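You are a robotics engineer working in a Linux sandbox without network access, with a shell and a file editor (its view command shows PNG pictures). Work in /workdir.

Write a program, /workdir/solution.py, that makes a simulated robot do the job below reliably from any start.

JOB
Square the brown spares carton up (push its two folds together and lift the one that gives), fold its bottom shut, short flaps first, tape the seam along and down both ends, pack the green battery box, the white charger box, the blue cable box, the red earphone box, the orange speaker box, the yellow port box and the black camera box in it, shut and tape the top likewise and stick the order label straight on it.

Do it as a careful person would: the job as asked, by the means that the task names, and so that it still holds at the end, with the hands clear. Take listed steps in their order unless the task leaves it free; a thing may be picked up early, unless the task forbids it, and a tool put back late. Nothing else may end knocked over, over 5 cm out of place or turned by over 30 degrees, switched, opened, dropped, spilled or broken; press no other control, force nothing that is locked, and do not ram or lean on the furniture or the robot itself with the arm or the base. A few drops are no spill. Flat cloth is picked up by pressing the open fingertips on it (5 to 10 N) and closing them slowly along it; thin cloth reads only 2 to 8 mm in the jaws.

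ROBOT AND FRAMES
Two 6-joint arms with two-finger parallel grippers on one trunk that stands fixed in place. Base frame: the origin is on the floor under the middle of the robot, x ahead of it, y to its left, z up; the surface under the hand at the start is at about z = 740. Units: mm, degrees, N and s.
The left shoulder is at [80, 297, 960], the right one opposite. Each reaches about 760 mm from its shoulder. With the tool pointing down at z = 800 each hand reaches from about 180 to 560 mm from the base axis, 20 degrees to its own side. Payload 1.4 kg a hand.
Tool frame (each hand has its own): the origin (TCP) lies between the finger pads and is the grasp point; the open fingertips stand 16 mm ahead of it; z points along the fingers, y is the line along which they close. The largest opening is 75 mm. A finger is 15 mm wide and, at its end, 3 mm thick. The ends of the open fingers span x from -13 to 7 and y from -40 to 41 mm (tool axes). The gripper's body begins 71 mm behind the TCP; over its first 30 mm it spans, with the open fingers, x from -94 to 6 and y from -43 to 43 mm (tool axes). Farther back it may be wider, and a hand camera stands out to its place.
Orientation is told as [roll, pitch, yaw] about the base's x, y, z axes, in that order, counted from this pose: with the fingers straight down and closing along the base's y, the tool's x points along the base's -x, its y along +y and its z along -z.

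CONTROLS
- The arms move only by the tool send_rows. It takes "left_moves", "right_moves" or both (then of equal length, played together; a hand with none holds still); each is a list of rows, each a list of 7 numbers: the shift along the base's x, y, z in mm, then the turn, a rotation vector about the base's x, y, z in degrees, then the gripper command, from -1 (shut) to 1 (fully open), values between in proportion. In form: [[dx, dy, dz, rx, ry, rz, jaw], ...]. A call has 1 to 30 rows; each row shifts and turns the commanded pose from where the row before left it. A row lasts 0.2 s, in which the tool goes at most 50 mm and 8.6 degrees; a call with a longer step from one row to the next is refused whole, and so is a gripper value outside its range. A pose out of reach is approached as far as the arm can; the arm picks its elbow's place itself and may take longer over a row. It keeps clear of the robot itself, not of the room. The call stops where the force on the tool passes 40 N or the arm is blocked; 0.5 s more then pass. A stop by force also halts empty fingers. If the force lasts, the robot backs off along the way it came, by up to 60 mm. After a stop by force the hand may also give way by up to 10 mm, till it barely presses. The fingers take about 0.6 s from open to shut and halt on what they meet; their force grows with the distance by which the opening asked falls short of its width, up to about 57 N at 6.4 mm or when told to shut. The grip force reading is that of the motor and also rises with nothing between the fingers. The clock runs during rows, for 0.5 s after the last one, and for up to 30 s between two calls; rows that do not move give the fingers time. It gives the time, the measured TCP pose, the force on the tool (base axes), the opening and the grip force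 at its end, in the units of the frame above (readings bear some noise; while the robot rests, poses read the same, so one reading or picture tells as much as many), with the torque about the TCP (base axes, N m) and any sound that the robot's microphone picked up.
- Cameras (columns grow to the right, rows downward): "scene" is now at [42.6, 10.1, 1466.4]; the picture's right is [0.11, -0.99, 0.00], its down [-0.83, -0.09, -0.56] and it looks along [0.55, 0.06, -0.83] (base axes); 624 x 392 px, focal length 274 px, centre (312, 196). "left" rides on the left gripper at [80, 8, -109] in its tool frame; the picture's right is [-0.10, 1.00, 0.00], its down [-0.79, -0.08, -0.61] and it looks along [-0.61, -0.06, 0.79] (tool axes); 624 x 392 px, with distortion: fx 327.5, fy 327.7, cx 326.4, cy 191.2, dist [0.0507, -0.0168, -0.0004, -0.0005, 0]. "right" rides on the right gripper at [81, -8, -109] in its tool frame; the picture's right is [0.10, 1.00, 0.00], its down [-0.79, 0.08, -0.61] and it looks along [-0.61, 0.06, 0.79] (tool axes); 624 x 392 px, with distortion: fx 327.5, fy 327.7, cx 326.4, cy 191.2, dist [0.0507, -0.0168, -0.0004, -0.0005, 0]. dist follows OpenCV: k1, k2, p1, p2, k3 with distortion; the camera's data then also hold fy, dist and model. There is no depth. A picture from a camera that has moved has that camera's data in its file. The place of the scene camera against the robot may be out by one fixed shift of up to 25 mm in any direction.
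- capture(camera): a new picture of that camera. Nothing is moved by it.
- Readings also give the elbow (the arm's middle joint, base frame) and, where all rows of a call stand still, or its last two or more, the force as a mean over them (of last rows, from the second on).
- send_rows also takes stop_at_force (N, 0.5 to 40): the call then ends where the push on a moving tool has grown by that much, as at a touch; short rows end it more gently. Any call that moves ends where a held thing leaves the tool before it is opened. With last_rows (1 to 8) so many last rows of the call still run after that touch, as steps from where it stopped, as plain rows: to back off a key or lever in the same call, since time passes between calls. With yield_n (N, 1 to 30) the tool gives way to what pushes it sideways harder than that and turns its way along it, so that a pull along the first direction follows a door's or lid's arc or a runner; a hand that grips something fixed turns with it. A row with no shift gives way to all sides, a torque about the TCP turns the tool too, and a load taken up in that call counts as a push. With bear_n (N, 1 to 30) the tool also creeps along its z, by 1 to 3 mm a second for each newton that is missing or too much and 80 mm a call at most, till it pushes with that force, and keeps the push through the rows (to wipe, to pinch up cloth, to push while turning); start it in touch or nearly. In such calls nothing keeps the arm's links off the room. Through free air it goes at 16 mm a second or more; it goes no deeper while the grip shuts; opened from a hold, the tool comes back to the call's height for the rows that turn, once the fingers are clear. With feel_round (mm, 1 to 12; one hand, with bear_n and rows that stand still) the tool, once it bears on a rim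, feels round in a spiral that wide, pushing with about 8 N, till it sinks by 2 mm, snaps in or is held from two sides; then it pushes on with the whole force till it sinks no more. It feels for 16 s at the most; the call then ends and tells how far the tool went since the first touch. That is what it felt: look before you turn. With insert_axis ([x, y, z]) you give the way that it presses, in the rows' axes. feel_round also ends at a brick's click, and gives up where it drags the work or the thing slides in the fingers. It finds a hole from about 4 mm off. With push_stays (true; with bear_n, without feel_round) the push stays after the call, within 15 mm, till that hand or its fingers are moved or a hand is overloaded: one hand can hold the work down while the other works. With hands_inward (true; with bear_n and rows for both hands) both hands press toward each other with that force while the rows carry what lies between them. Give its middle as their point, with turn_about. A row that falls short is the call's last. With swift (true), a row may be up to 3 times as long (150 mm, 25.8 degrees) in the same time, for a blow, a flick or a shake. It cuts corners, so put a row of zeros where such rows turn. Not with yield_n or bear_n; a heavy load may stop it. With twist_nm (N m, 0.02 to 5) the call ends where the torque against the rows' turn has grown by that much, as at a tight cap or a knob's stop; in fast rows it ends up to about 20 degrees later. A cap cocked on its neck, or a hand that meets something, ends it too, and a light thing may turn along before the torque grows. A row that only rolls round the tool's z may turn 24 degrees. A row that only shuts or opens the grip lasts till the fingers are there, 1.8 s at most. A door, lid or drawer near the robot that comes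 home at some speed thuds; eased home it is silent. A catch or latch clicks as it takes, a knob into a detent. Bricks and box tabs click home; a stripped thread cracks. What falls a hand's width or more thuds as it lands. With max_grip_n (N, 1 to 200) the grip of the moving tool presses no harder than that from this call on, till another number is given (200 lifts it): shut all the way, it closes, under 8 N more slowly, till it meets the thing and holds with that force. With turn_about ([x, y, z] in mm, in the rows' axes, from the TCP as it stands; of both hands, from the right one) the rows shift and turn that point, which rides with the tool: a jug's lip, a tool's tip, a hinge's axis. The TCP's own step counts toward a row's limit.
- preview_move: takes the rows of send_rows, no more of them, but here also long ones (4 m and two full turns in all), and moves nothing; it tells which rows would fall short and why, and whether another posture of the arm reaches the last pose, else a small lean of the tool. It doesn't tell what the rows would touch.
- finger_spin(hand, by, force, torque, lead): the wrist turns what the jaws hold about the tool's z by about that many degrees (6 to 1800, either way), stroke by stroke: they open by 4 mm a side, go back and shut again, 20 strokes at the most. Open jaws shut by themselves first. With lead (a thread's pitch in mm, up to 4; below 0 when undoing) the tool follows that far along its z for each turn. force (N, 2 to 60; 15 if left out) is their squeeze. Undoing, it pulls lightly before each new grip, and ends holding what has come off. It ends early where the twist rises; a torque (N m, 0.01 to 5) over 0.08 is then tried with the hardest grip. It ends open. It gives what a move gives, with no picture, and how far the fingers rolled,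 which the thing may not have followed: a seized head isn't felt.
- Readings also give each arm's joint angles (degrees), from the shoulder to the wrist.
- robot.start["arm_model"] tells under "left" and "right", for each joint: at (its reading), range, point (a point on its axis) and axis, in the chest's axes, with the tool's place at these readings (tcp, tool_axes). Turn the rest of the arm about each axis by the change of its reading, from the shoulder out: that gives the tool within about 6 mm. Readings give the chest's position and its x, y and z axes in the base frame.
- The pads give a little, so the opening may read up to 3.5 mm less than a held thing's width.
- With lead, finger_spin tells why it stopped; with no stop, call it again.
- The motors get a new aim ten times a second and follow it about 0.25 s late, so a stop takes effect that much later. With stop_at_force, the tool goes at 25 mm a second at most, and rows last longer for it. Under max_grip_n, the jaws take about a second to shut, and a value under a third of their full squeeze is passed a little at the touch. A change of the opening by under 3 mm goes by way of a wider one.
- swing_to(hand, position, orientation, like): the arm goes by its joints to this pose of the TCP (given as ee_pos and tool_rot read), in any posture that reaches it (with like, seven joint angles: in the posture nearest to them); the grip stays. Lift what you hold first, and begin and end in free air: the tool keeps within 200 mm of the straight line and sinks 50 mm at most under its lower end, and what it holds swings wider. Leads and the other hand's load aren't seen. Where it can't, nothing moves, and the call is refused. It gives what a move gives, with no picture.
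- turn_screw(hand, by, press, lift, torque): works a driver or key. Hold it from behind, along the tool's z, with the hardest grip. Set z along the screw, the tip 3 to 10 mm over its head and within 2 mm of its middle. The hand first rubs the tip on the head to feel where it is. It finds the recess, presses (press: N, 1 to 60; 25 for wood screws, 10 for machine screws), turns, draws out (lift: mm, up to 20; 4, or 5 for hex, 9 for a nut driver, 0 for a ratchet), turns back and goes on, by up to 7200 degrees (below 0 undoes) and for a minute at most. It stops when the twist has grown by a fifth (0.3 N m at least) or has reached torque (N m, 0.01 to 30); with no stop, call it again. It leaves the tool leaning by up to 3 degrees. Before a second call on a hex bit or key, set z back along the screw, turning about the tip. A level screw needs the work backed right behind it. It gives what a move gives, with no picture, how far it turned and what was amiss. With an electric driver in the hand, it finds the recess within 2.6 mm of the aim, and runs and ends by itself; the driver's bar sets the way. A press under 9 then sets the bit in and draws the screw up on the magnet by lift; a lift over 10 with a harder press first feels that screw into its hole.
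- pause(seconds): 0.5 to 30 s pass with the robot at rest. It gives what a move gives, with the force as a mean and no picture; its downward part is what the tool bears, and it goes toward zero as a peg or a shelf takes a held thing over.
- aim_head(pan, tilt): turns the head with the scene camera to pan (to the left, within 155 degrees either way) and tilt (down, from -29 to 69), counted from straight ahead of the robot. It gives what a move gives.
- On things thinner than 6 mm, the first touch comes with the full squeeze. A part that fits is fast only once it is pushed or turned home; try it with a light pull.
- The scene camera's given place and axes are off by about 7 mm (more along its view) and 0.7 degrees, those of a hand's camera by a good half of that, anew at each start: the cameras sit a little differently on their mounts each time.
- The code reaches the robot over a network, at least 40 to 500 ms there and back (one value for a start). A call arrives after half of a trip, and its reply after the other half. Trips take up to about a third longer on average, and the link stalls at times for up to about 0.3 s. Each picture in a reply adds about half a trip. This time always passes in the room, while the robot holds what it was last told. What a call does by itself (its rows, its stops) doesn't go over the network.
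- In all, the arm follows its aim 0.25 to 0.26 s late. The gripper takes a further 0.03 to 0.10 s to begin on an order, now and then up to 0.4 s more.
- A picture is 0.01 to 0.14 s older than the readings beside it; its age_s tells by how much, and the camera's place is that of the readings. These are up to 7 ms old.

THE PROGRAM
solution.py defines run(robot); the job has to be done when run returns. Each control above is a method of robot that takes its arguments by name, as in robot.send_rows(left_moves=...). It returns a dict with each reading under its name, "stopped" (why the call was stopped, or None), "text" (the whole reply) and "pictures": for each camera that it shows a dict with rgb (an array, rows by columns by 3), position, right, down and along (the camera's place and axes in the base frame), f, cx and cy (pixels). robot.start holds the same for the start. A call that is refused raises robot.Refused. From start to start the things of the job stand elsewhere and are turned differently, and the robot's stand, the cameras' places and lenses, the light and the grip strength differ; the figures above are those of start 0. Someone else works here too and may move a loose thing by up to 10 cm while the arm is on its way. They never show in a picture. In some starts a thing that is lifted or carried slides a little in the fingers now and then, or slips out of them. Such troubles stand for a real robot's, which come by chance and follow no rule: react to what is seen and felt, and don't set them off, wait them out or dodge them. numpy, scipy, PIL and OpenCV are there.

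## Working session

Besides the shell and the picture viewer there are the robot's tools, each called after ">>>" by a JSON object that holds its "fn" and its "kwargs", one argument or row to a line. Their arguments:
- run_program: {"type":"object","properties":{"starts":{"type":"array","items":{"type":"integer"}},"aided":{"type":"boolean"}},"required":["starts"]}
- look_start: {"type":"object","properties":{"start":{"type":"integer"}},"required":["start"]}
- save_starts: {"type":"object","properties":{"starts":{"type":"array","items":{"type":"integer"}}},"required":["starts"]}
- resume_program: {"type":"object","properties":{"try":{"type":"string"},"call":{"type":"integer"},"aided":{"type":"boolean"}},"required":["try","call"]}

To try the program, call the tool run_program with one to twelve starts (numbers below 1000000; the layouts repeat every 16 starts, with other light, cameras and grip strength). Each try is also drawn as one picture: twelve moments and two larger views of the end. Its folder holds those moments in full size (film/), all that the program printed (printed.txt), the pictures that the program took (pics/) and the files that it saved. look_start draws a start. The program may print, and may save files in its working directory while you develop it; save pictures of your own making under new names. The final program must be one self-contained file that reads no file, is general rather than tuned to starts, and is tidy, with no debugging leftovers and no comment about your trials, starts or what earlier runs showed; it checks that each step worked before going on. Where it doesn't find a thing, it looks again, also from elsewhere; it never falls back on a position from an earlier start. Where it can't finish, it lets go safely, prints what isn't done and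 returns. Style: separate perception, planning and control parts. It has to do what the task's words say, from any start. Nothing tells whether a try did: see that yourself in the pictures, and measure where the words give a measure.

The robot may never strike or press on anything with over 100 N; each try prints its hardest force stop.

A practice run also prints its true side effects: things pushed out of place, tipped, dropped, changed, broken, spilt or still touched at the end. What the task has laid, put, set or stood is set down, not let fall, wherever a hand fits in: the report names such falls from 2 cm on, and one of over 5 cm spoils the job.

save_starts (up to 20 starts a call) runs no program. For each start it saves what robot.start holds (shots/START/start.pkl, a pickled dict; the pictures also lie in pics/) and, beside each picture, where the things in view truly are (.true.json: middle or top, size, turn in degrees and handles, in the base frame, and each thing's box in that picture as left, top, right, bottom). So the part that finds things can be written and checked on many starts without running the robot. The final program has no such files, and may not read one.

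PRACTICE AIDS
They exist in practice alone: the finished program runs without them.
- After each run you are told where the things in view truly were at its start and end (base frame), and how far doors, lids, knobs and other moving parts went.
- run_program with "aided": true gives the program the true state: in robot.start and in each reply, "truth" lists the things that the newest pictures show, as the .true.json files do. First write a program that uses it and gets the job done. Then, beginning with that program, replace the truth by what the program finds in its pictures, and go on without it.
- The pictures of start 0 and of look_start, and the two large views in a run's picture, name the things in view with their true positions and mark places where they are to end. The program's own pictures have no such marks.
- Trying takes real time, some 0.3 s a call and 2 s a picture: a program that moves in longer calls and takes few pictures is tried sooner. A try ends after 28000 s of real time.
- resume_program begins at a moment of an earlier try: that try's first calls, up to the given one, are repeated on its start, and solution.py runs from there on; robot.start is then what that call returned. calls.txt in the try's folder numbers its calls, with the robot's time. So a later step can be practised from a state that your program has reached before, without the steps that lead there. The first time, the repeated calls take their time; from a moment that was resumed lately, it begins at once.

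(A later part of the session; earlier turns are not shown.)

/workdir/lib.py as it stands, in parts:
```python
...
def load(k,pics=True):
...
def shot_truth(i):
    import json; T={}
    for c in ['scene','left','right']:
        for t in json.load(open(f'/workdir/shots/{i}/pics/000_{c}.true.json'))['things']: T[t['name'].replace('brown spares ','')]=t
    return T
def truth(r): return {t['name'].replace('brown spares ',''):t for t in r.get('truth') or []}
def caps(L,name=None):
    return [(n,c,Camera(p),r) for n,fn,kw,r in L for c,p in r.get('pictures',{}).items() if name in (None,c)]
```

```bash
cd /workdir; cat src/kin.py src/cam.py src/rig.py
```

```text
import math

import cv2
import numpy as np
from scipy import ndimage, optimize
from scipy.spatial.transform import Rotation

UP = np.array([0.0, 0.0, 1.0])
TOOL_DOWN = np.diag([-1.0, 1.0, -1.0])
HANDS = ("left", "right")


def vec(*values):
    return np.array(values, float)


def unit(v):
    v = np.asarray(v, float)
    return v / np.linalg.norm(v)


def sin(degrees):
    return math.sin(math.radians(degrees))


def cos(degrees):
    return math.cos(math.radians(degrees))


def atan2(y, x):
    return math.degrees(math.atan2(y, x))


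def wrap(degrees, period=360.0):
    return (degrees + period / 2) % period - period / 2


def rot_x(a):
    return np.array([[1, 0, 0], [0, cos(a), -sin(a)], [0, sin(a), cos(a)]])


def rot_y(a):
    return np.array([[cos(a), 0, sin(a)], [0, 1, 0], [-sin(a), 0, cos(a)]])


def rot_z(a):
    return np.array([[cos(a), -sin(a), 0], [sin(a), cos(a), 0], [0, 0, 1]])


def from_rotvec(degrees):
    return cv2.Rodrigues(np.radians(np.asarray(degrees, float)))[0]


def to_rotvec(R):
    return np.degrees(Rotation.from_matrix(R).as_rotvec())


def from_rpy(rpy):
    return rot_z(rpy[2]) @ rot_y(rpy[1]) @ rot_x(rpy[0]) @ TOOL_DOWN


def tool_axes(z, x):
    z = unit(z)
    x = unit(np.asarray(x, float) - z * np.dot(x, z))
    return np.column_stack([x, np.cross(z, x), z])


class Pose:
    """A rigid frame: origin p and axes R."""

    def __init__(self, p=(0, 0, 0), R=None):
        self.p = np.array(p, float)
        self.R = np.eye(3) if R is None else np.array(R, float)

    def __matmul__(self, other):
        return Pose(self.p + self.R @ other.p, self.R @ other.R)

    def __call__(self, points):
        return np.asarray(points, float) @ self.R.T + self.p

    def inv(self):
        return Pose(-self.R.T @ self.p, self.R.T)

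    def shifted(self, by):
        return Pose(self.p + by, self.R)

    def toward(self, other, share):
        turn = to_rotvec(other.R @ self.R.T)
        return Pose(self.p + share * (other.p - self.p), from_rotvec(share * turn) @ self.R)

    def gap(self, other):
        return np.linalg.norm(other.p - self.p), np.linalg.norm(to_rotvec(other.R @ self.R.T))


class Kinematics:
    LOW = vec(-148, -88, 2, -88, 2, -118)
    HIGH = vec(173, 118, 175, 88, 178, 118)
    UPPER, FORE, FORE_BEND, WRIST = 264.0, math.hypot(245, 60), atan2(60, 245), 74.0
    TCP = vec(44.0, 0.0, 166.3)

    def __init__(self, hand):
        self.side = 1.0 if hand == "right" else -1.0
        self.base = vec(60.0, -300.0 * self.side, 960.0)

    def chain(self, q):
        turn = rot_z(self.side * q[0])
        shoulder = self.base + turn @ vec(20, 0, 0)
        elbow = shoulder + turn @ rot_y(q[1]) @ UP * self.UPPER
        wrist = elbow + turn @ rot_y(q[1] + q[2] - self.FORE_BEND) @ UP * self.FORE
        pitched = turn @ rot_y(q[1] + q[2] + q[3] - 180)
        knuckle = wrist - pitched @ UP * self.WRIST
        R = pitched @ rot_x(-self.side * (q[4] - 90)) @ rot_z(-self.side * q[5]) @ TOOL_DOWN
        points = [self.base, shoulder, elbow, wrist, knuckle, knuckle]
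        axes = [self.side * UP, turn[:, 1], turn[:, 1], turn[:, 1], -self.side * pitched[:, 0], self.side * R[:, 2]]
        return np.array(points), np.array(axes), Pose(knuckle + R @ self.TCP, R)

    def forward(self, q):
        return self.chain(q)[2]

    def jacobian(self, q):
        points, axes, tool = self.chain(q)
        return np.vstack([np.cross(axes, tool.p - points).T / 1000, axes.T])

    def inverse(self, pose):
        knuckle = pose.p - pose.R @ self.TCP - self.base
        heading = atan2(knuckle[1], knuckle[0])
        M = rot_z(-heading) @ pose.R @ TOOL_DOWN
        pitch = atan2(M[0, 2], M[2, 2])
        swing = -math.degrees(math.asin(np.clip(M[1, 2], -1, 1)))
        roll = atan2(M[1, 0], M[1, 1])
        out = math.hypot(knuckle[0], knuckle[1]) - 20 + self.WRIST * sin(pitch)
        up = knuckle[2] + self.WRIST * cos(pitch)
        bend = (out ** 2 + up ** 2 - self.UPPER ** 2 - self.FORE ** 2) / (2 * self.UPPER * self.FORE)
        if abs(bend) > 1:
            return None
        bend = math.degrees(math.acos(bend))
        shoulder = atan2(out, up) - atan2(self.FORE * sin(bend), self.UPPER + self.FORE * cos(bend))
        elbow = bend + self.FORE_BEND
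        return vec(self.side * heading, shoulder, elbow, wrap(pitch + 180 - shoulder - elbow),
                   90 - self.side * swing, -self.side * roll)

    def margin(self, pose):
        q = self.inverse(pose)
        if q is None:
            return -90.0
        return min((q - self.LOW).min(), (self.HIGH - q).min(), q[2] - self.FORE_BEND - 5)
TABLE = 740.0


class Camera:
    """A picture with its lens and its place (x right, y down, z along the view)."""

    def __init__(self, picture, pose=None):
        self.picture = picture
        self.rgb = np.ascontiguousarray(picture["rgb"])
        self.K = np.array([[picture["f"], 0, picture["cx"]], [0, picture.get("fy", picture["f"]), picture["cy"]], [0, 0, 1.0]])
        self.dist = np.array(picture.get("dist", np.zeros(5)), float)
        self.pose = pose or Pose(picture["position"], tool_axes(picture["along"], picture["right"]))

    def placed(self, pose):
        return Camera(self.picture, pose)

    def project(self, points):
        local = self.pose.inv()(points)
        xy = local[..., :2] / np.maximum(local[..., 2:], 1e-3)
        r2 = np.minimum((xy ** 2).sum(-1, keepdims=True), 2.5)
        xy = xy * (1 + self.dist[0] * r2 + self.dist[1] * r2 ** 2)
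        return xy * self.K[[0, 1], [0, 1]] + self.K[:2, 2] - 0.5

    def rays(self, pixels):
        pixels = np.asarray(pixels, float)
        xy = cv2.undistortPoints(pixels.reshape(-1, 1, 2) + 0.5, self.K, self.dist).reshape(pixels.shape)
        return np.concatenate([xy, np.ones_like(xy[..., :1])], -1) @ self.pose.R.T

    def on_plane(self, pixels, height, normal=UP):
        rays = self.rays(pixels)
        return self.pose.p + rays * ((height - self.pose.p @ normal) / (rays @ normal))[..., None]

    def sample(self, points, image=None):
        px = self.project(points).astype(np.float32)
        return cv2.remap(self.rgb if image is None else image, px[..., 0], px[..., 1], cv2.INTER_LINEAR)
class Failed(Exception):
    """A step that cannot be carried through."""


class Aim:
    """Where a hand is to be, how far open, and with what force it is to push there."""

    def __init__(self, pose, jaw=None, push=(0, 0, 0)):
        self.pose, self.jaw, self.push = pose, jaw, np.array(push, float)

    def toward(self, other, share):
        return Aim(self.pose.toward(other.pose, share), self.jaw + share * (other.jaw - self.jaw),
                   self.push + share * (other.push - self.push))


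class Arm:
    """One arm: turns wanted true poses into commands that allow for offsets, friction and load."""

    STIFFNESS = vec(80, 80, 80, 10, 10, 10)
    FRICTION = vec(0.42, 1.12, 1.0, 1.0, 1.1, 0.97)
    DROOP = vec(0, 0.18, 0.1, 0, 0, 0)
    TIP = vec(-3, 0, 16)

    def __init__(self, hand, readings):
        self.hand = hand
        self.kin = Kinematics(hand)
        self.offset = np.zeros(6)
        self.read(readings)
        self.restart()
        self.aim = Aim(self.pose, self.width if self.width > 3 else 0.0)
        self.weight, self.weight_at, self.push_at = 0.0, np.zeros(3), self.TIP

    def read(self, readings):
        self.joints = np.delete(np.array(readings[self.hand + "_joint angles"], float), 2)
        self.read_pose = Pose(readings[self.hand + "_ee_pos"], from_rpy(readings[self.hand + "_tool_rot"]))
        self.width = readings[self.hand + "_gripper_width"]
        self.force = np.array(readings[self.hand + "_wrist_force"], float)

    def restart(self):
        self.command = self.read_pose
        self.lead = np.zeros(6)
        self.trim = np.zeros(6)
        self.wanted = self.joints + self.offset

    @property
    def pose(self):
        return self.kin.forward(self.joints + self.offset)

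    def give(self, q, push):
        points, axes, tool = self.kin.chain(q)
        torque = np.zeros(6)
        for force, at in ((push, self.push_at), (UP * self.weight, self.weight_at)):
            torque += np.cross(axes, tool(at) - points) @ force / 1000
        return np.degrees(torque / self.STIFFNESS)

    def rows_to(self, aim):
        q = self.kin.inverse(aim.pose)
        if q is None or (q < self.kin.LOW - 6).any() or (q > self.kin.HIGH + 6).any():
            raise Failed(f"the {self.hand} hand cannot reach {np.round(aim.pose.p)} {q}")
        self.lead = np.clip(self.lead + (q - self.wanted) / 0.25, -1, 1)
        self.wanted, self.aim = q, aim
        q = q - self.offset + self.lead * self.FRICTION - self.DROOP + self.give(q, aim.push) + self.trim
        target = self.kin.forward(np.clip(q, self.kin.LOW + vec(1, 1, 17, 0.5, 1, 1), self.kin.HIGH - 0.5))
        step = np.r_[target.p - self.command.p, to_rotvec(target.R @ self.command.R.T)]
        self.command = target
        return step


class Rig:
    """Both arms and the cameras."""

    def __init__(self, robot):
        self.robot = robot
        self.reply = robot.start
        self.arms = {hand: Arm(hand, robot.start) for hand in HANDS}
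        self.left, self.right = self.arms["left"], self.arms["right"]

    def take(self, reply):
        self.reply = reply
        for arm in self.arms.values():
            arm.read(reply)

    def play(self, tracks, **options):
        """Play one aim a row for each hand in tracks; False if the robot stopped on the way."""
        rows = {hand: [] for hand in tracks}
        for aims in zip(*tracks.values()):
            steps = [self.arms[hand].rows_to(aim) for hand, aim in zip(tracks, aims)]
            parts = math.ceil(max(max(np.linalg.norm(s[:3]) / 49, np.linalg.norm(s[3:]) / 8.4, 0.1) for s in steps))
            for hand, aim, step in zip(tracks, aims, steps):
                rows[hand] += [[*map(float, step / parts), float(np.clip(aim.jaw / 37.5 - 1, -1, 1))]] * parts
        for first in range(0, len(rows[hand]), 30):
            self.take(self.robot.send_rows(**{h + "_moves": r[first:first + 30] for h, r in rows.items()}, **options))
            if self.reply["stopped"]:
                for hand in tracks:
                    arm = self.arms[hand]
                    arm.restart()
                    arm.aim = Aim(arm.pose, arm.aim.jaw)
                return False
        return True

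    def move(self, speed=150.0, turn=38.0, rest=0, grip=None, **ways):
        """Lead hands through their aims (or poses) on straight lines, in step with each other."""
        ways = {hand: list(way) if isinstance(way, (list, tuple)) else [way] for hand, way in ways.items()}
        tracks = {hand: [] for hand in ways}
        at = {hand: self.arms[hand].aim for hand in ways}
        for index in range(max(map(len, ways.values()))):
            goals = {}
            for hand, way in ways.items():
                goal = way[min(index, len(way) - 1)]
                goal = goal if isinstance(goal, Aim) else Aim(goal)
                goals[hand] = Aim(goal.pose, at[hand].jaw if goal.jaw is None else goal.jaw, goal.push)
            gaps = [at[hand].pose.gap(goals[hand].pose) for hand in ways]
            count = math.ceil(max(max(far / speed, angle / turn, 0.01) for far, angle in gaps) / 0.2)
            for hand in ways:
                tracks[hand] += [at[hand].toward(goals[hand], (k + 1) / count) for k in range(count)]
            at = goals
        options = {} if grip is None else {"max_grip_n": grip}
        return self.play({hand: track + track[-1:] * rest for hand, track in tracks.items()}, **options)

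    def travel(self, **goals):
        """Bring hands to aims by their joints."""
        goals = {hand: goal if isinstance(goal, Aim) else Aim(goal) for hand, goal in goals.items()}
        ends = {hand: (self.arms[hand].wanted, self.arms[hand].kin.inverse(goal.pose)) for hand, goal in goals.items()}
        if any(b is None for a, b in ends.values()):
            raise Failed("a pose is out of reach")
        count = math.ceil(max(np.abs(b - a).max() for a, b in ends.values()) / 5) + 1
        tracks = {}
        for hand, (a, b) in ends.items():
            arm = self.arms[hand]
            jaw = arm.aim.jaw if goals[hand].jaw is None else goals[hand].jaw
            tracks[hand] = [Aim(arm.kin.forward(a + (b - a) * (k + 1) / count), jaw) for k in range(count)]
        return self.play(tracks)

    def jaws(self, rest=3, grip=None, **widths):
        aims = {hand: Aim(self.arms[hand].aim.pose, width, self.arms[hand].aim.push) for hand, width in widths.items()}
        return self.move(rest=rest, grip=grip, **aims)

    def look(self, name):
        return Camera(self.robot.capture(camera=name)["pictures"][name])
```

```bash
cd /workdir; cat src/devlog.py src/devutil.py src/e6.py mk.sh lib.py v.py
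```

```text
import pickle, traceback, signal, time, os, threading
class Watchdog(BaseException): pass
_W={'t0':time.time(),'cpu':time.process_time(),'limit':1500}
def _watch():
    import _thread
    for _ in range(100000):
        time.sleep(2)
        over=max(time.process_time()-_W['cpu']-60,time.time()-_W['t0']-_W['limit']-200)
        if over>0: _thread.interrupt_main()
        if over>30: os._exit(3)
def _arm_watchdog():
    def bite(*a): raise Watchdog('cpu')
    try:
        signal.signal(signal.SIGPROF,bite); signal.setitimer(signal.ITIMER_PROF,60,5)
    except ValueError:
        if not _W.get('th'): _W['th']=threading.Thread(target=_watch,daemon=True); _W['th'].start(); print('thread watchdog')
    _W['cpu']=time.process_time()
    if time.time()-_W['t0']>_W['limit']: raise Watchdog('real time')
np.set_printoptions(precision=1,suppress=True,linewidth=200)
def to_rpy(R): return Rotation.from_matrix(R@TOOL_DOWN).as_euler('xyz',degrees=True)
class Logged:
    def __init__(s,robot):
        s._r=robot; s.start=robot.start; s.Refused=robot.Refused; s.n=0; s.f=open('log.pkl','wb'); s._put('start',{},robot.start); s.truth={}
        s._tr(robot.start); _W['t0']=time.time(); _arm_watchdog()
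    def _tr(s,r):
        for t in r.get('truth') or []: s.truth[t['name'].replace('brown spares ','')]=t
    def _put(s,name,kw,r):
        d=dict(r); d['pictures']={c:dict(p,rgb=cv2.imencode('.png',p['rgb'])[1]) for c,p in r.get('pictures',{}).items()}
        pickle.dump((s.n,name,kw,d),s.f); s.f.flush()
    def note(s,**kw):
        pickle.dump((s.n,'note',kw,{}),s.f); s.f.flush()
    def __getattr__(s,name):
        fn=getattr(s._r,name)
        def call(**kw):
            s.n+=1; _arm_watchdog()
            r=fn(**kw); s._put(name,kw,r); s._tr(r); return r
        return call
KNOWN=('time_s','left_','right_','chest','head pan','left joints','right joints','stops so far')
def dev(robot,state=None):
    robot=Logged(robot); rig=Rig(robot)
    take=rig.take
    def take2(r):
        take(r)
        extra=[l for l in r['text'].split('\n') if not l.startswith(KNOWN)]
        if extra: print('   #%d !!'%robot.n,' | '.join(extra)[:330])
    rig.take=take2
    return robot,rig
def setoff(rig,l,r):
    for a,o in ((rig.left,l),(rig.right,r)):
        a.offset=vec(*o); a.restart(); a.aim=Aim(a.pose,a.aim.jaw)
def hs(rig,*hands):
    return ' '.join('%s err%s %s F%s w%.1f'%(h[0].upper(),a.pose.p-a.aim.pose.p,to_rotvec(a.pose.R@a.aim.pose.R.T),a.force,a.width) for h,a in rig.arms.items() if h in (hands or HANDS))
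def tr(rig,tag='',cam='scene',hands=(),things=()):
    r=rig.robot.capture(camera=cam); T={t['name'].replace('brown spares ',''):t for t in r.get('truth') or []}
    c=T.get('carton')
    s=' '.join('%s=%d'%(''.join(w[0] for w in n.split()[1:]).replace('f','F',1 if n.split()[1]=='front' else 0),t['now']) for n,t in sorted(T.items(),key=lambda e:e[0].split()[::-1]) if 'now' in t and 'carton' in n)
    print('#%d %.0fs %s'%(rig.robot.n,rig.reply['time_s'],tag),(c['centre'],c['yaw'],c['tilt']) if c else '',s,'|',hs(rig,*hands))
    for n in things:
        for m in T:
            if n in m: print('    ',T[m])
    return T
def tip(p,R): return Pose(vec(*p)-R@Arm.TIP,R)
def run(robot):
    robot,rig=dev(robot)
    setoff(rig,[-0.4,0,0,0.8,0.5,0],[0.7,-0.8,0.6,-1,1.9,-1])
    c=robot.truth['carton']; C=Pose([*c['centre'][:2],740],rot_z(c['yaw']+90))
    RL=lambda r:C.R@from_rpy([-r,-10,0]); RR=lambda r:C.R@from_rpy([r,-10,0])
    X=-5
    rig.travel(left=Aim(tip(C([X,135,60]),RL(17)),0),right=Aim(tip(C([X,-300,80]),RR(17)),0))
    rig.move(left=tip(C([X,132,10]),RL(17)),right=tip(C([X,-300,15]),RR(17)),speed=80)
    rig.move(left=tip(C([X,132,0]),RL(17)),right=tip(C([X,-300,1]),RR(17)),speed=30)
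    def aims(f,a,rl=20,rr=17):
        Cc=vec(X,-120-170*cos(a),3.5+170*sin(a)); d=unit(vec(X,120,3.5)-Cc)
        return Aim(tip(C([X,124,0]),RL(rl)),push=-d*f*[1,1,0]+[0,0,-1]),Aim(tip(C(Cc+[0,-5,-8]),RR(rr)),push=d*f)
    def sq(*A,**k):
        l,r=zip(*[aims(*a) for a in A]); rig.move(left=l,right=r,speed=40,turn=15,**k)
        print(A[-1],'gap %.1f'%np.linalg.norm(rig.left.pose(Arm.TIP)-rig.right.pose(Arm.TIP)),end=' '); tr(rig)
    sq((3,2),(3,2),(6,2),(6,2),rest=2)
    sq((10,6),(12,12),rest=2)
    for f in (16,20,24): sq((f,12),rest=4)
    sq((22,16),(18,22))
    sq((12,30),(9,40))
    sq((6,50),(5,60,10,15))
    sq((4,70,5,12),(3,80,0,10),(3,90,0,5))
    rig.look('right')
    rig.move(left=tip(C([X,130,0]),RL(35)))
    R=C.R@from_rpy([25,-10,0])
    for top in (90,110,130):
        P=lambda a:tip(C(vec(0,-124-155*cos(a),155*sin(a))),R)
        rig.move(right=[P(a) for a in range(90,top+1,10)],speed=80,rest=3);tr(rig,'top%d'%top)
        rig.move(right=[P(a) for a in range(top,29,-10)],speed=100,rest=3);tr(rig,'back')
        robot.pause(seconds=5);tr(rig,'later')
        rig.move(right=[P(a) for a in range(30,91,10)],speed=100)
#!/bin/bash
cd /workdir/src; cat kin.py cam.py rig.py devlog.py devutil.py "$@" > ../solution.py; python3 -m py_compile ../solution.py; date
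import pickle, glob, cv2, numpy as np
np.set_printoptions(precision=1,suppress=True,linewidth=200)
def rundir(k):
    k=str(k).split('_')
    return sorted(glob.glob(f'/workdir/runs/{int(k[0]):03d}_'+('start'+k[1] if len(k)>1 else '*')))[0]
def load(k,pics=True):
    out=[]
    with open(rundir(k)+'/log.pkl','rb') as f:
        while True:
            try: e=pickle.load(f)
            except Exception: break
            if pics:
                for p in e[3].get('pictures',{}).values(): p['rgb']=cv2.imdecode(p['rgb'],1)
            out.append(e)
    return out
for _f in ('kin','cam'): exec(open(f'/workdir/src/{_f}.py').read())
def ortho(cam,z=740,x=(100,1000),y=(-750,600),res=1.0,grid=100):
    X,Y=np.meshgrid(np.arange(x[1],x[0],-res),np.arange(y[1],y[0],-res),indexing='ij')
    im=cam.sample(np.stack([X,Y,np.full_like(X,z)],-1)).copy()
    if grid:
        o=im.copy()
        for gx in range(int(np.ceil(x[0]/grid))*grid,int(x[1]),grid):
            r=int((x[1]-gx)/res); cv2.line(o,(0,r),(im.shape[1],r),(0,255,255),1); cv2.putText(im,str(gx),(2,r-2),0,0.4,(255,255,0),1)
        for gy in range(int(np.ceil(y[0]/grid))*grid,int(y[1]),grid):
            c=int((y[1]-gy)/res); cv2.line(o,(c,0),(c,im.shape[0]),(0,255,255),1); cv2.putText(im,str(gy),(c+2,12),0,0.4,(255,255,0),1)
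        im=cv2.addWeighted(im,0.8,o,0.2,0)
    return im
def save(name,im): cv2.imwrite('/workdir/pics/'+name+'.png',np.ascontiguousarray(im[...,::-1]) if im.ndim==3 else im)
def tile(ims,cols):
    h=max(i.shape[0] for i in ims);w=max(i.shape[1] for i in ims);rows=(len(ims)+cols-1)//cols
    M=np.zeros((rows*h,cols*w,3),np.uint8)
    for k,i in enumerate(ims):
        if i.ndim==2:i=np.dstack([i]*3)
        M[k//cols*h:k//cols*h+i.shape[0],k%cols*w:k%cols*w+i.shape[1]]=i
    return M
def shot(i): return pickle.load(open(f'/workdir/shots/{i}/start.pkl','rb'))
def shot_truth(i):
    import json; T={}
    for c in ['scene','left','right']:
        for t in json.load(open(f'/workdir/shots/{i}/pics/000_{c}.true.json'))['things']: T[t['name'].replace('brown spares ','')]=t
    return T
def truth(r): return {t['name'].replace('brown spares ',''):t for t in r.get('truth') or []}
def caps(L,name=None):
    return [(n,c,Camera(p),r) for n,fn,kw,r in L for c,p in r.get('pictures',{}).items() if name in (None,c)]
# usage: v.py run cols scale items...   item: callno | callno:crop(x0,y0,x1,y1) | all | scene | hands ; scene pictures are cropped by default
import sys; from lib import *
C=caps(load(sys.argv[1])); cols=int(sys.argv[2]); sc=float(sys.argv[3]); ims=[]; scrop=(130,40,530,300)
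for it in sys.argv[4:]:
    if it.startswith('c='): scrop=tuple(map(int,it[2:].split(','))); continue
    k,*cr=it.split(':')
    if '-' in k: a,b=map(int,k.split('-')); sel=[c for c in C if a<=c[0]<=b]
    else: sel=[c for c in C if c[0]>0 and (k=='all' or c[1]==k or (k=='hands' and c[1]!='scene')) or str(c[0])==k]
    for n,c,cam,r in sel:
        im=cam.rgb; box=tuple(map(int,cr[0].split(','))) if cr else scrop if c=='scene' else None
        if box: im=im[box[1]:box[3],box[0]:box[2]]
        f=sc*min(624/im.shape[1],392/im.shape[0]); im=cv2.resize(im,None,fx=f,fy=f,interpolation=cv2.INTER_CUBIC if f>1 else cv2.INTER_AREA)
        im=(255*(im/255.)**0.75).astype(np.uint8)
        cv2.putText(im,f'{n} {c}',(3,14),0,0.5,(255,255,0),1); ims.append(im)
save('o',tile(ims,cols)); print([(c[0],c[1][0]) for c in C] if not ims else len(ims))
```

View /workdir/start0/pics/000_scene.png

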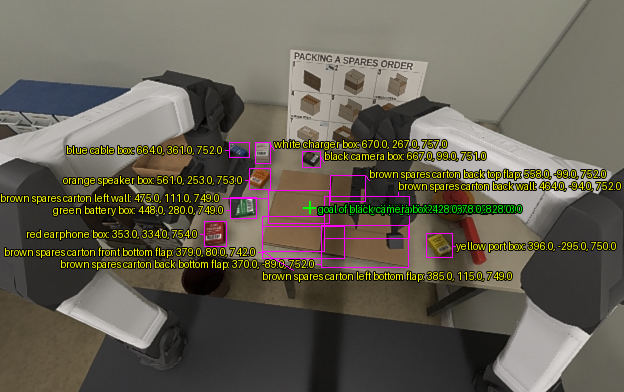

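>>> {"fn": "look_start", "kwargs": {
  "start": 8
}}

```text
time_s: 0.0
left_ee_pos: [297.2, 260.5, 982.6]
left_tool_rot: [-0.2, -0.1, -0.3]
left_wrist_force: [0.4, 1.3, 0.3]
left_moment: [0.0, -0.01, 0.01]
left_gripper_width: 75.1
left_gripper_force: 0.1
left_joint angles: [7.9, 2.5, 0.0, 101.5, 76.0, 89.8, 7.7]
left_elbow: [89.3, 297.9, 1223.1]
right_ee_pos: [269.7, -13.3, 954.5]
right_tool_rot: [0.7, 0.4, 1.0]
right_wrist_force: [0.8, 0.0, 0.0]
right_moment: [0.0, 0.0, 0.01]
right_gripper_width: 75.2
right_gripper_force: 0.0
right_joint angles: [48.2, 24.6, 0.0, 80.4, 74.7, 89.2, 47.2]
right_elbow: [145.7, -200.9, 1200.9]
chest position: [-0.0, 0.3, 960.1]
chest axes: [[1.0, 0.0, 0.0], [0.0, 1.0, 0.0], [0.0, 0.0, 1.0]]
head pan, tilt: [2.3, 60.7]
pictures: runs/010_start8/pics/000_scene.png, runs/010_start8/pics/000_right.png, runs/010_start8/pics/000_left.png
```

View /workdir/runs/010_start8/pics/000_scene.png

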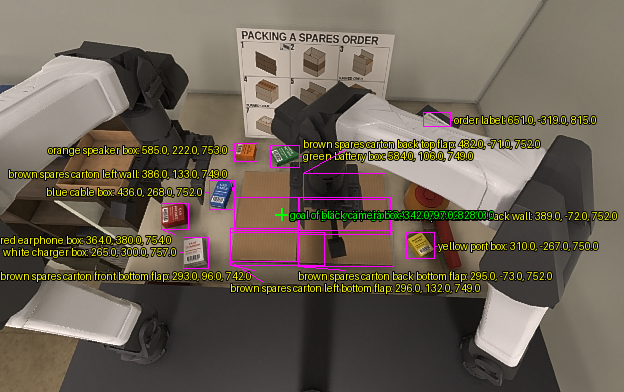

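```bash
cd /workdir; ls runs; python3 - <<'E'
from lib import *
for k in ['1','2','3','4','5_0','5_1','5_8']:
    try: print(k,[(c[0],c[1][0]) for c in caps(load(k))])
    except Exception as e: print(k,e)
T=shot_truth(8)
for n,t in T.items(): print(n,t)
E
```

```text
003_start0
004_start0
005_start0
005_start1
005_start8
006_start8
007_start8
008_start8
009_start8
010_start8
1 list index out of range
2 list index out of range
3 [Errno 2] No such file or directory: '/workdir/runs/003_start0/log.pkl'
4 [(0, 's'), (0, 'r'), (0, 'l'), (5, 'r'), (7, 'r'), (9, 'r'), (11, 'r'), (13, 'r'), (15, 'r'), (17, 'r'), (19, 'r'), (21, 'r'), (23, 'r'), (25, 'r'), (27, 'r'), (29, 'r'), (31, 'r'), (34, 'r'), (36, 'r'), (38, 'r'), (39, 'r'), (42, 'r'), (44, 'r')]
5_0 [(0, 's'), (0, 'r'), (0, 'l'), (2, 's'), (4, 'l'), (7, 'l'), (10, 'l'), (13, 'l'), (16, 'l'), (19, 'l'), (22, 'l'), (26, 'l'), (29, 'l'), (32, 'l'), (35, 'l'), (38, 'l'), (42, 'r'), (45, 'r'), (48, 'r'), (51, 'r'), (54, 'r'), (57, 'r'), (60, 'r'), (63, 'r'), (66, 'r'), (70, 'r')]
5_1 [(0, 's'), (0, 'r'), (0, 'l'), (2, 's'), (4, 'l'), (7, 'l'), (10, 'l'), (13, 'l'), (16, 'l'), (19, 'l'), (23, 'l'), (26, 'l'), (29, 'l'), (32, 'l'), (35, 'l'), (38, 'l'), (42, 'r'), (46, 'r'), (49, 'r'), (52, 'r'), (55, 'r'), (58, 'r'), (61, 'r'), (64, 'r'), (68, 'r'), (71, 'r'), (74, 'r'), (78, 'r'), (82, 's'), (84, 's'), (86, 's')]
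5_8 [(0, 's'), (0, 'r'), (0, 'l'), (2, 's'), (4, 'l'), (7, 'l'), (10, 'l'), (13, 'l'), (16, 'l'), (19, 'l'), (22, 'l'), (25, 'l'), (28, 'l'), (31, 'l'), (34, 'l'), (37, 'l'), (41, 'r'), (44, 'r'), (47, 'r'), (50, 'r'), (53, 'r'), (56, 'r'), (59, 'r'), (62, 'r'), (65, 'r'), (68, 'r'), (71, 'r'), (74, 'r'), (78, 's'), (80, 's'), (82, 's')]
carton {'name': 'brown spares carton', 'centre': [387.0, 98.0, 742.0], 'size': [240.0, 101.0, 4.0], 'yaw': -89.0, 'tilt': 0, 'foot_top_z': [740.0, 743.0]}
green battery box {'name': 'green battery box', 'centre': [584.0, 106.0, 749.0], 'size': [54.0, 72.0, 18.0], 'yaw': -150.0, 'tilt': 0, 'foot_top_z': [740.0, 758.0], 'box': [347, 252, 403, 292]}
carton inside {'name': 'brown spares carton inside', 'top': [342.0, 97.0, 828.0], 'size': [228.0, 158.0], 'yaw': -89.0}
white charger box {'name': 'white charger box', 'centre': [265.0, 300.0, 757.0], 'size': [46.0, 62.0, 34.0], 'yaw': -74.0, 'tilt': 0, 'foot_top_z': [740.0, 774.0], 'box': [612, 53, 656, 133]}
blue cable box {'name': 'blue cable box', 'centre': [436.0, 268.0, 752.0], 'size': [40.0, 76.0, 24.0], 'yaw': -98.0, 'tilt': 0, 'foot_top_z': [740.0, 764.0], 'box': [493, 184, 569, 246]}
red earphone box {'name': 'red earphone box', 'centre': [364.0, 380.0, 754.0], 'size': [52.0, 58.0, 28.0], 'yaw': -163.0, 'tilt': 0, 'foot_top_z': [740.0, 768.0], 'box': [614, 158, 655, 211]}
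orange speaker box {'name': 'orange speaker box', 'centre': [585.0, 222.0, 753.0], 'size': [44.0, 56.0, 26.0], 'yaw': 178.0, 'tilt': 0, 'foot_top_z': [740.0, 766.0]}
yellow port box {'name': 'yellow port box', 'centre': [310.0, -267.0, 750.0], 'size': [42.0, 52.0, 20.0], 'yaw': -60.0, 'tilt': 0, 'foot_top_z': [740.0, 760.0], 'box': [-5, 2, 84, 85]}
black camera box {'name': 'black camera box', 'centre': [575.0, 364.0, 751.0], 'size': [38.0, 48.0, 22.0], 'yaw': 25.0, 'tilt': 0, 'foot_top_z': [740.0, 762.0], 'box': [524, 272, 562, 299]}
order label {'name': 'order label', 'centre': [651.0, -319.0, 815.0], 'size': [76.0, 114.0, 0.0], 'yaw': -134.0, 'tilt': 0, 'foot_top_z': [814.0, 816.0], 'box': [13, 286, 91, 339]}
carton back bottom flap {'name': 'brown spares carton back bottom flap', 'centre': [295.0, -73.0, 752.0], 'handles': [[260.0, -113.0, 752.0]], 'moves': 'turns', 'axis': [0.01, -1.0, 0.0], 'pivot': [338.0, -73.0, 752.0], 'now': 0.0, 'shut_open': [90.0, 0.0], 'box': [108, -14, 397, 123]}
carton front bottom flap {'name': 'brown spares carton front bottom flap', 'centre': [293.0, 96.0, 742.0], 'handles': [[258.0, 135.0, 742.0]], 'moves': 'turns', 'axis': [-0.01, 1.0, 0.0], 'pivot': [336.0, 97.0, 742.0], 'now': 0.0, 'shut_open': [90.0, 0.0], 'box': [322, 16, 578, 120]}
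carton back wall {'name': 'brown spares carton back wall', 'centre': [389.0, -72.0, 752.0], 'moves': 'turns', 'axis': [-1.0, -0.01, 0.0], 'pivot': [390.0, -192.0, 750.0], 'now': 178.0, 'shut_open': [90.0, 0.0], 'box': [131, 90, 378, 199]}
carton left bottom flap {'name': 'brown spares carton left bottom flap', 'centre': [296.0, 132.0, 749.0], 'handles': [[262.0, 104.0, 750.0]], 'moves': 'turns', 'axis': [0.01, -1.0, 0.03], 'pivot': [339.0, 132.0, 749.0], 'now': 0.0, 'shut_open': [90.0, 0.0], 'box': [379, 36, 579, 144]}
carton left wall {'name': 'brown spares carton left wall', 'centre': [386.0, 133.0, 749.0], 'moves': 'turns', 'axis': [-1.0, -0.01, 0.0], 'pivot': [387.0, 48.0, 750.0], 'now': 2.0, 'shut_open': [90.0, 0.0], 'box': [358, 125, 531, 208]}
carton back top flap {'name': 'brown spares carton back top flap', 'centre': [482.0, -71.0, 752.0], 'handles': [[517.0, -71.0, 752.0]], 'moves': 'turns', 'axis': [-0.01, 1.0, 0.0], 'pivot': [439.0, -72.0, 752.0], 'now': 0.0, 'shut_open': [90.0, 0.0], 'box': [156, 176, 355, 246]}
```

```bash
cd /workdir; python3 v.py 5_8 3 0.8 65 68 71 74 78:0,0,624,392 80:0,0,624,392
```

```text
6
```

View /workdir/pics/o.png

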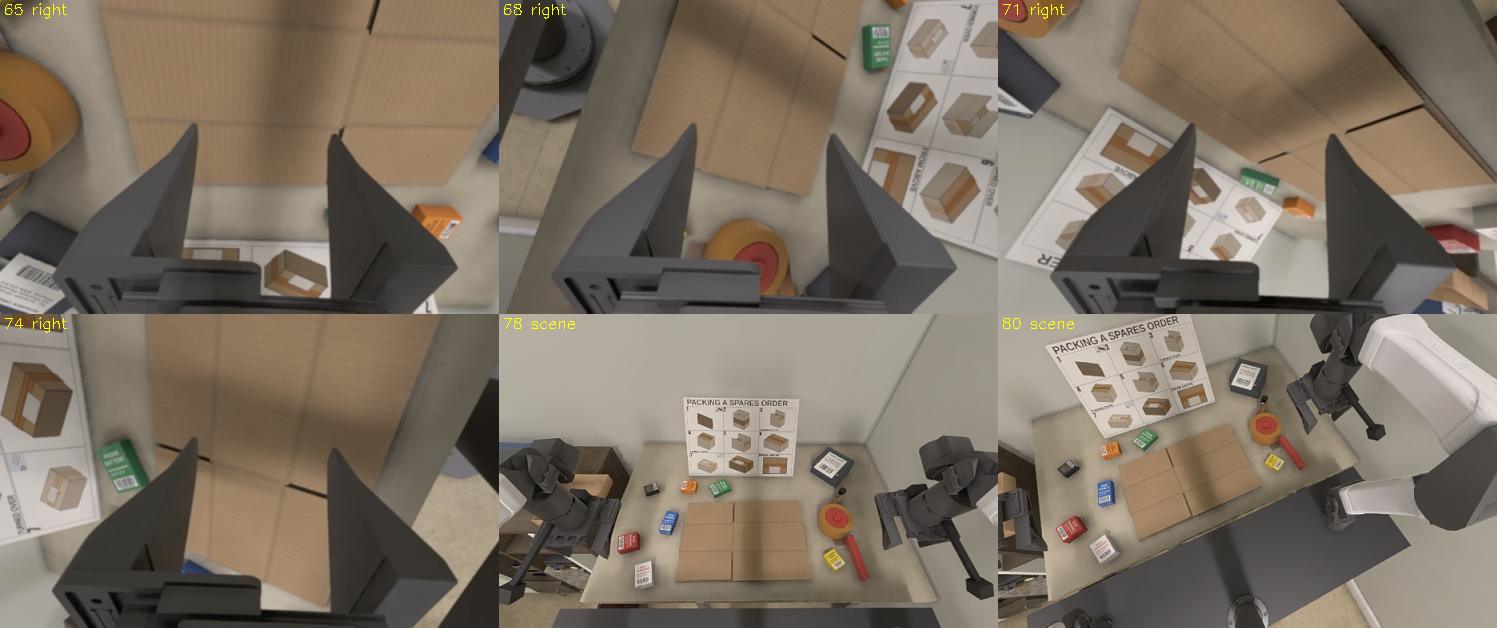

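```bash
cd /workdir; python3 v.py 4 4 0.62 hands; cat src/e2.py | head -60
```

```text
20
class Bot:
    def __init__(s,robot):
        s.r=robot; s.last=robot.start; s.kin={h:Kinematics(h) for h in HANDS}
        s.cmd={h:Pose(s.last[h+'_ee_pos'],from_rpy(s.last[h+'_tool_rot'])) for h in HANDS}
        s.jaw={h:1.0 for h in s.cmd}
    def move(s,h,p,R=None,jaw=None,step=40,astep=8,extra=0,**kw):
        a=s.cmd[h]; R=a.R if R is None else R
        if jaw is not None: s.jaw[h]=jaw
        d=np.array(p)-a.p; w=to_rotvec(R@a.R.T)
        n=max(1,math.ceil(np.linalg.norm(d)/step),math.ceil(np.linalg.norm(w)/astep))
        m=min(s.kin[h].margin(a.toward(Pose(p,R),t)) for t in np.linspace(0,1,n+1))
        if m<1: print('skip',p,m); return
        rows=[[*map(float,d/n),*map(float,w/n),s.jaw[h]]]*n+[[0,0,0,0,0,0,s.jaw[h]]]*extra
        for i in range(0,len(rows),30):
            s.last=s.r.send_rows(**{h+'_moves':rows[i:i+30]},**kw)
        s.cmd[h]=Pose(p,R)
        qc=s.kin[h].inverse(s.cmd[h]); q=np.delete(s.last[h+'_joint angles'],2)
        tau=s.kin[h].jacobian(q).T@np.r_[s.last[h+'_wrist_force'],s.last[h+'_moment']]
        s.r.note(qc=qc,q=q,tau=tau,h=h)
        print(s.r.n,h[0],np.round(p,1),'err',s.last[h+'_ee_pos']-s.cmd[h].p,'dq',q-qc,'tau',np.round(tau,2).tolist(),s.last[h+'_wrist_force'],s.last['stopped'])
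        return s.last
def run(robot):
    robot=Logged(robot)
    b=Bot(robot)
    b.move('left',[250,450,1000])
    print(robot.preview_move(right_moves=[[0,0,-10,0,0,0,1],[600,0,0,0,0,0,1]])['text'])
    print(robot.preview_move(right_moves=[[-250,0,-100,0,0,0,1]])['text'])
    rng=np.random.default_rng(0)
    k=0
    while k<14:
        R=from_rpy([rng.uniform(-35,35),rng.uniform(-35,10),rng.uniform(-100,100)])
        look=R@unit([-0.45,0,0.89])
        if look[2]>-0.7: continue
        cam=vec(470,-10,750)-look*rng.uniform(300,400)
        P=Pose(cam-R@vec(80,0,-109),R)
        if P.p[2]<850 or min(b.kin['right'].margin(b.cmd['right'].toward(P,t)) for t in np.linspace(0,1,20))<3: continue
        b.move('right',P.p,R,extra=2); robot.capture(camera='right'); k+=1
    b.move('right',[400,-300,950],from_rpy([0,-5,0]))
    for x in (400,520,620,660):
        b.move('right',[x,-340,860],from_rpy([-15,30,90]),extra=2); robot.capture(camera='right')
    b.move('right',[450,-380,900],from_rpy([0,-5,0]))
    for x in (450,620):
        b.move('right',[x,-400,840],from_rpy([20,10,-90]),extra=2); robot.capture(camera='right')
    b.move('right',[450,-500,860],from_rpy([0,0,0]),jaw=-1)
    b.move('right',[450,-500,770])
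    for z in (762,758,754,750,745,740,740,730,730,720,720,745,770):
        r=b.move('right',[450,-500,z],step=5)
    r=b.move('right',[450,-500,720],step=5,stop_at_force=5);print(r['text'])
    r=b.move('right',[450,-500,720])
    r=b.move('right',[450,-500,800])
```

View /workdir/pics/o.png

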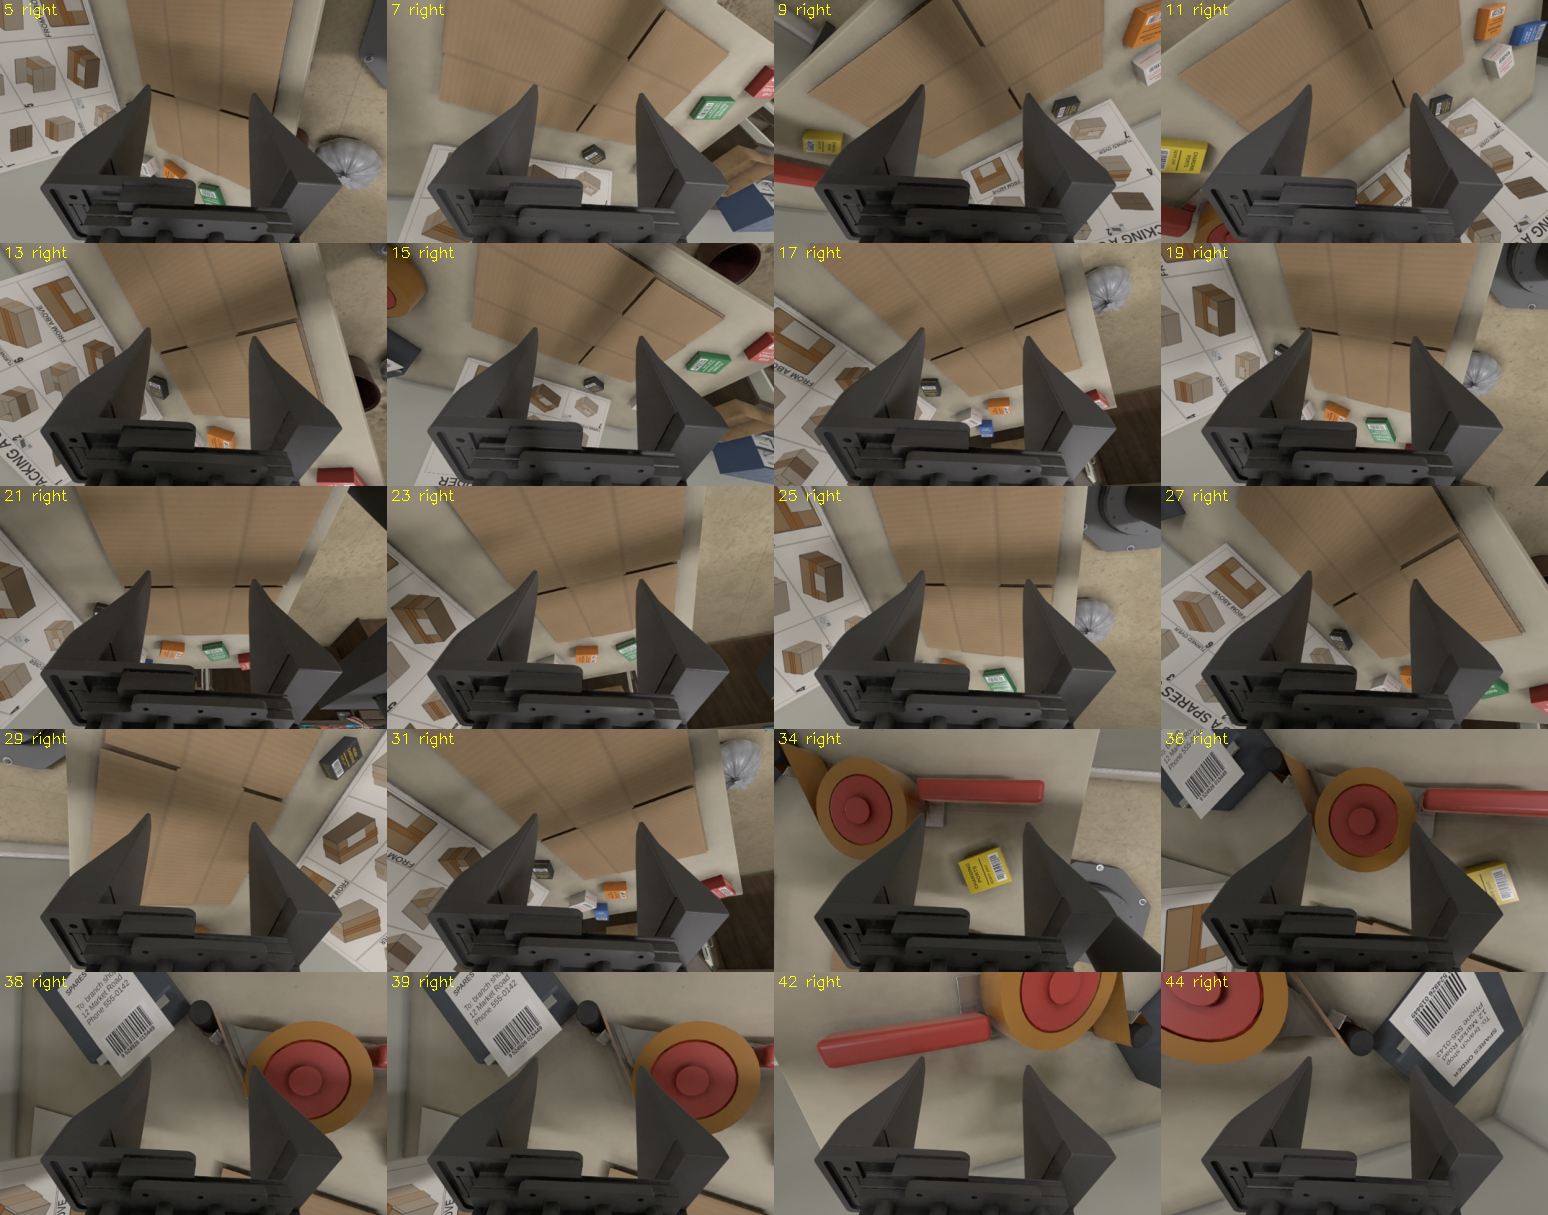

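```bash
cd /workdir; python3 v.py 4 2 1.2 38:280,0,480,160 44:250,0,470,160 42:400,0,624,160 36:130,0,330,160
```

```text
4
```

View /workdir/pics/o.png

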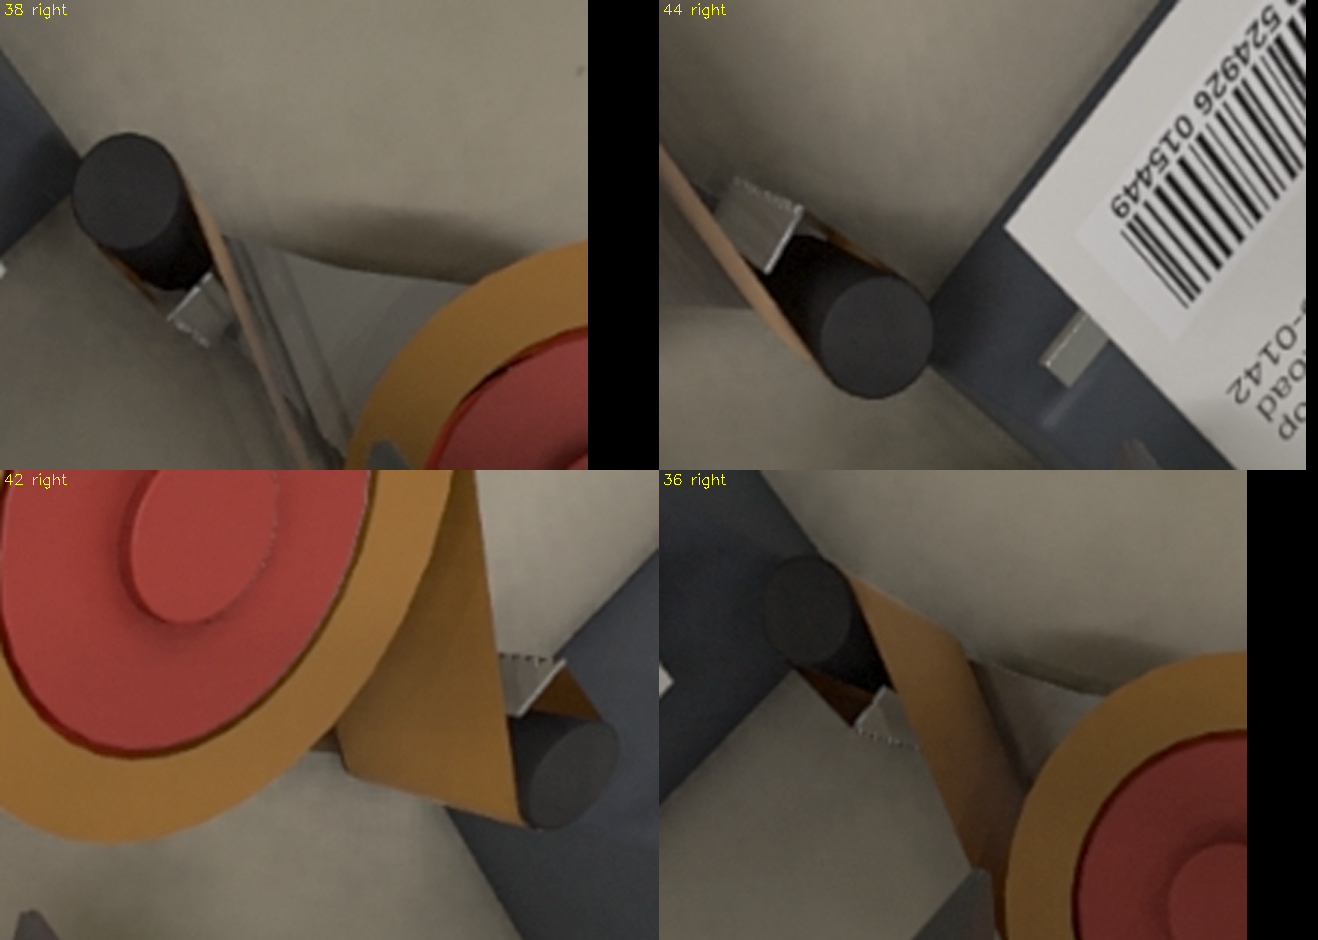

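```bash
cd /workdir; grep -h -o "[^|]*out of reach[^|]*" runs/*/printed.txt | head -3; python3 - <<'E'
from lib import *
KNOWN=('time_s','left_','right_','chest','head pan','left joints','right joints','stops so far')
seen=set()
for k in ['4','5_0','5_1','5_8','6','7','8','9']:
    for n,fn,kw,r in load(k,False):
        if fn in('send_rows',):
            for l in r['text'].split('\n'):
                if not l.startswith(KNOWN) and l[:40] not in seen: seen.add(l[:40]); print(k,n,repr(r['stopped'])[:30],l[:420])
L=load('5_8',False)
for n,fn,kw,r in L[::-1]:
    T=truth(r)
    g=[t for m,t in T.items() if 'tape' in m or 'feeder' in m]
    if g: print(g); break
print([r for n,fn,kw,r in L if fn=='send_rows'][0].keys())
print([r for n,fn,kw,r in L if fn=='send_rows'][0]['text'])
E
```

```text
   #36 !! right hand out of reach, approached as far as the arm can: row 13 (row 13: the arm would meet the other arm; short by 11.0 mm and 0.0 degrees)
4 45 'stopped in row 6 (right hand) the right forearm leant on something, up to 11 N
4 45 'stopped in row 6 (right hand) stopped in row 6 (right hand): the arm was blocked; the commanded pose is now the measured one
4 59 "stopped in row 10 (right hand stopped in row 10 (right hand): the force on the tool changed by as much as was asked; the commanded pose now lies on the row's line, as far along as the tool got
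6 36 None right hand out of reach, approached as far as the arm can: row 13 (row 13: the arm would meet the other arm; short by 11.0 mm and 0.0 degrees)
8 20 'stopped in row 4 (right hand) stopped in row 4 (right hand): the arm was blocked (hand on something outside); the commanded pose is now the measured one
8 21 'stopped in row 8 (left hand): stopped in row 8 (left hand): the arm was blocked (hand on something outside); the commanded pose is now the measured one
8 22 'stopped in row 8 (right hand) stopped in row 8 (right hand): the arm was blocked (hand on something outside); the commanded pose is now the measured one
8 23 'stopped in row 10 (right hand stopped in row 10 (right hand): the arm was blocked (hand on something outside); the commanded pose is now the measured one
8 25 'stopped in row 3 (right hand) stopped in row 3 (right hand): the arm was blocked (hand on something outside); the commanded pose is now the measured one
[{'name': 'red tape gun', 'centre': [399.0, -308.0, 769.0], 'size': [307.0, 125.0, 58.0], 'yaw': 5.0, 'tilt': 0, 'foot_top_z': [740.0, 798.0], 'handles': [[307.0, -333.0, 769.0]]}]
dict_keys(['stopped', 'text', 'time_s', 'left_ee_pos', 'left_tool_rot', 'left_wrist_force', 'left_moment', 'left_gripper_width', 'left_gripper_force', 'left_joint angles', 'left_elbow', 'right_ee_pos', 'right_tool_rot', 'right_wrist_force', 'right_moment', 'right_gripper_width', 'right_gripper_force', 'right_joint angles', 'right_elbow', "left joints allow a turn about the tool's z of", "right joints allow a turn about the tool's z of", 'chest position', 'chest axes', 'head pan, tilt', 'truth', 'pictures'])
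time_s: 3.3
left_ee_pos: [250.2, 330.3, 1002.4]
left_tool_rot: [0.7, -9.2, 0.5]
left_wrist_force: [4.1, -1.1, 3.3]
left_moment: [0.03, 0.06, 0.03]
left_gripper_width: 75.1
left_gripper_force: 0.1
left_joint angles: [-7.8, -16.0, 0.0, 112.2, 74.5, 89.5, -7.2]
left_elbow: [8.3, 291.0, 1210.9]
right_ee_pos: [251.2, -329.3, 1001.0]
right_tool_rot: [-0.3, -8.9, -0.7]
right_wrist_force: [4.4, 0.9, 2.5]
right_moment: [-0.06, 0.1, -0.06]
right_gripper_width: 75.2
right_gripper_force: 0.0
right_joint angles: [-7.8, -15.6, 0.0, 112.3, 74.4, 89.2, -7.0]
right_elbow: [9.6, -293.5, 1213.6]
left joints allow a turn about the tool's z of: [120.0, -140.0]
right joints allow a turn about the tool's z of: [140.0, -120.0]
chest position: [-0.0, 0.3, 960.1]
chest axes: [[1.0, 0.0, 0.0], [0.0, 1.0, 0.0], [0.0, 0.0, 1.0]]
head pan, tilt: [2.3, 60.7]
```

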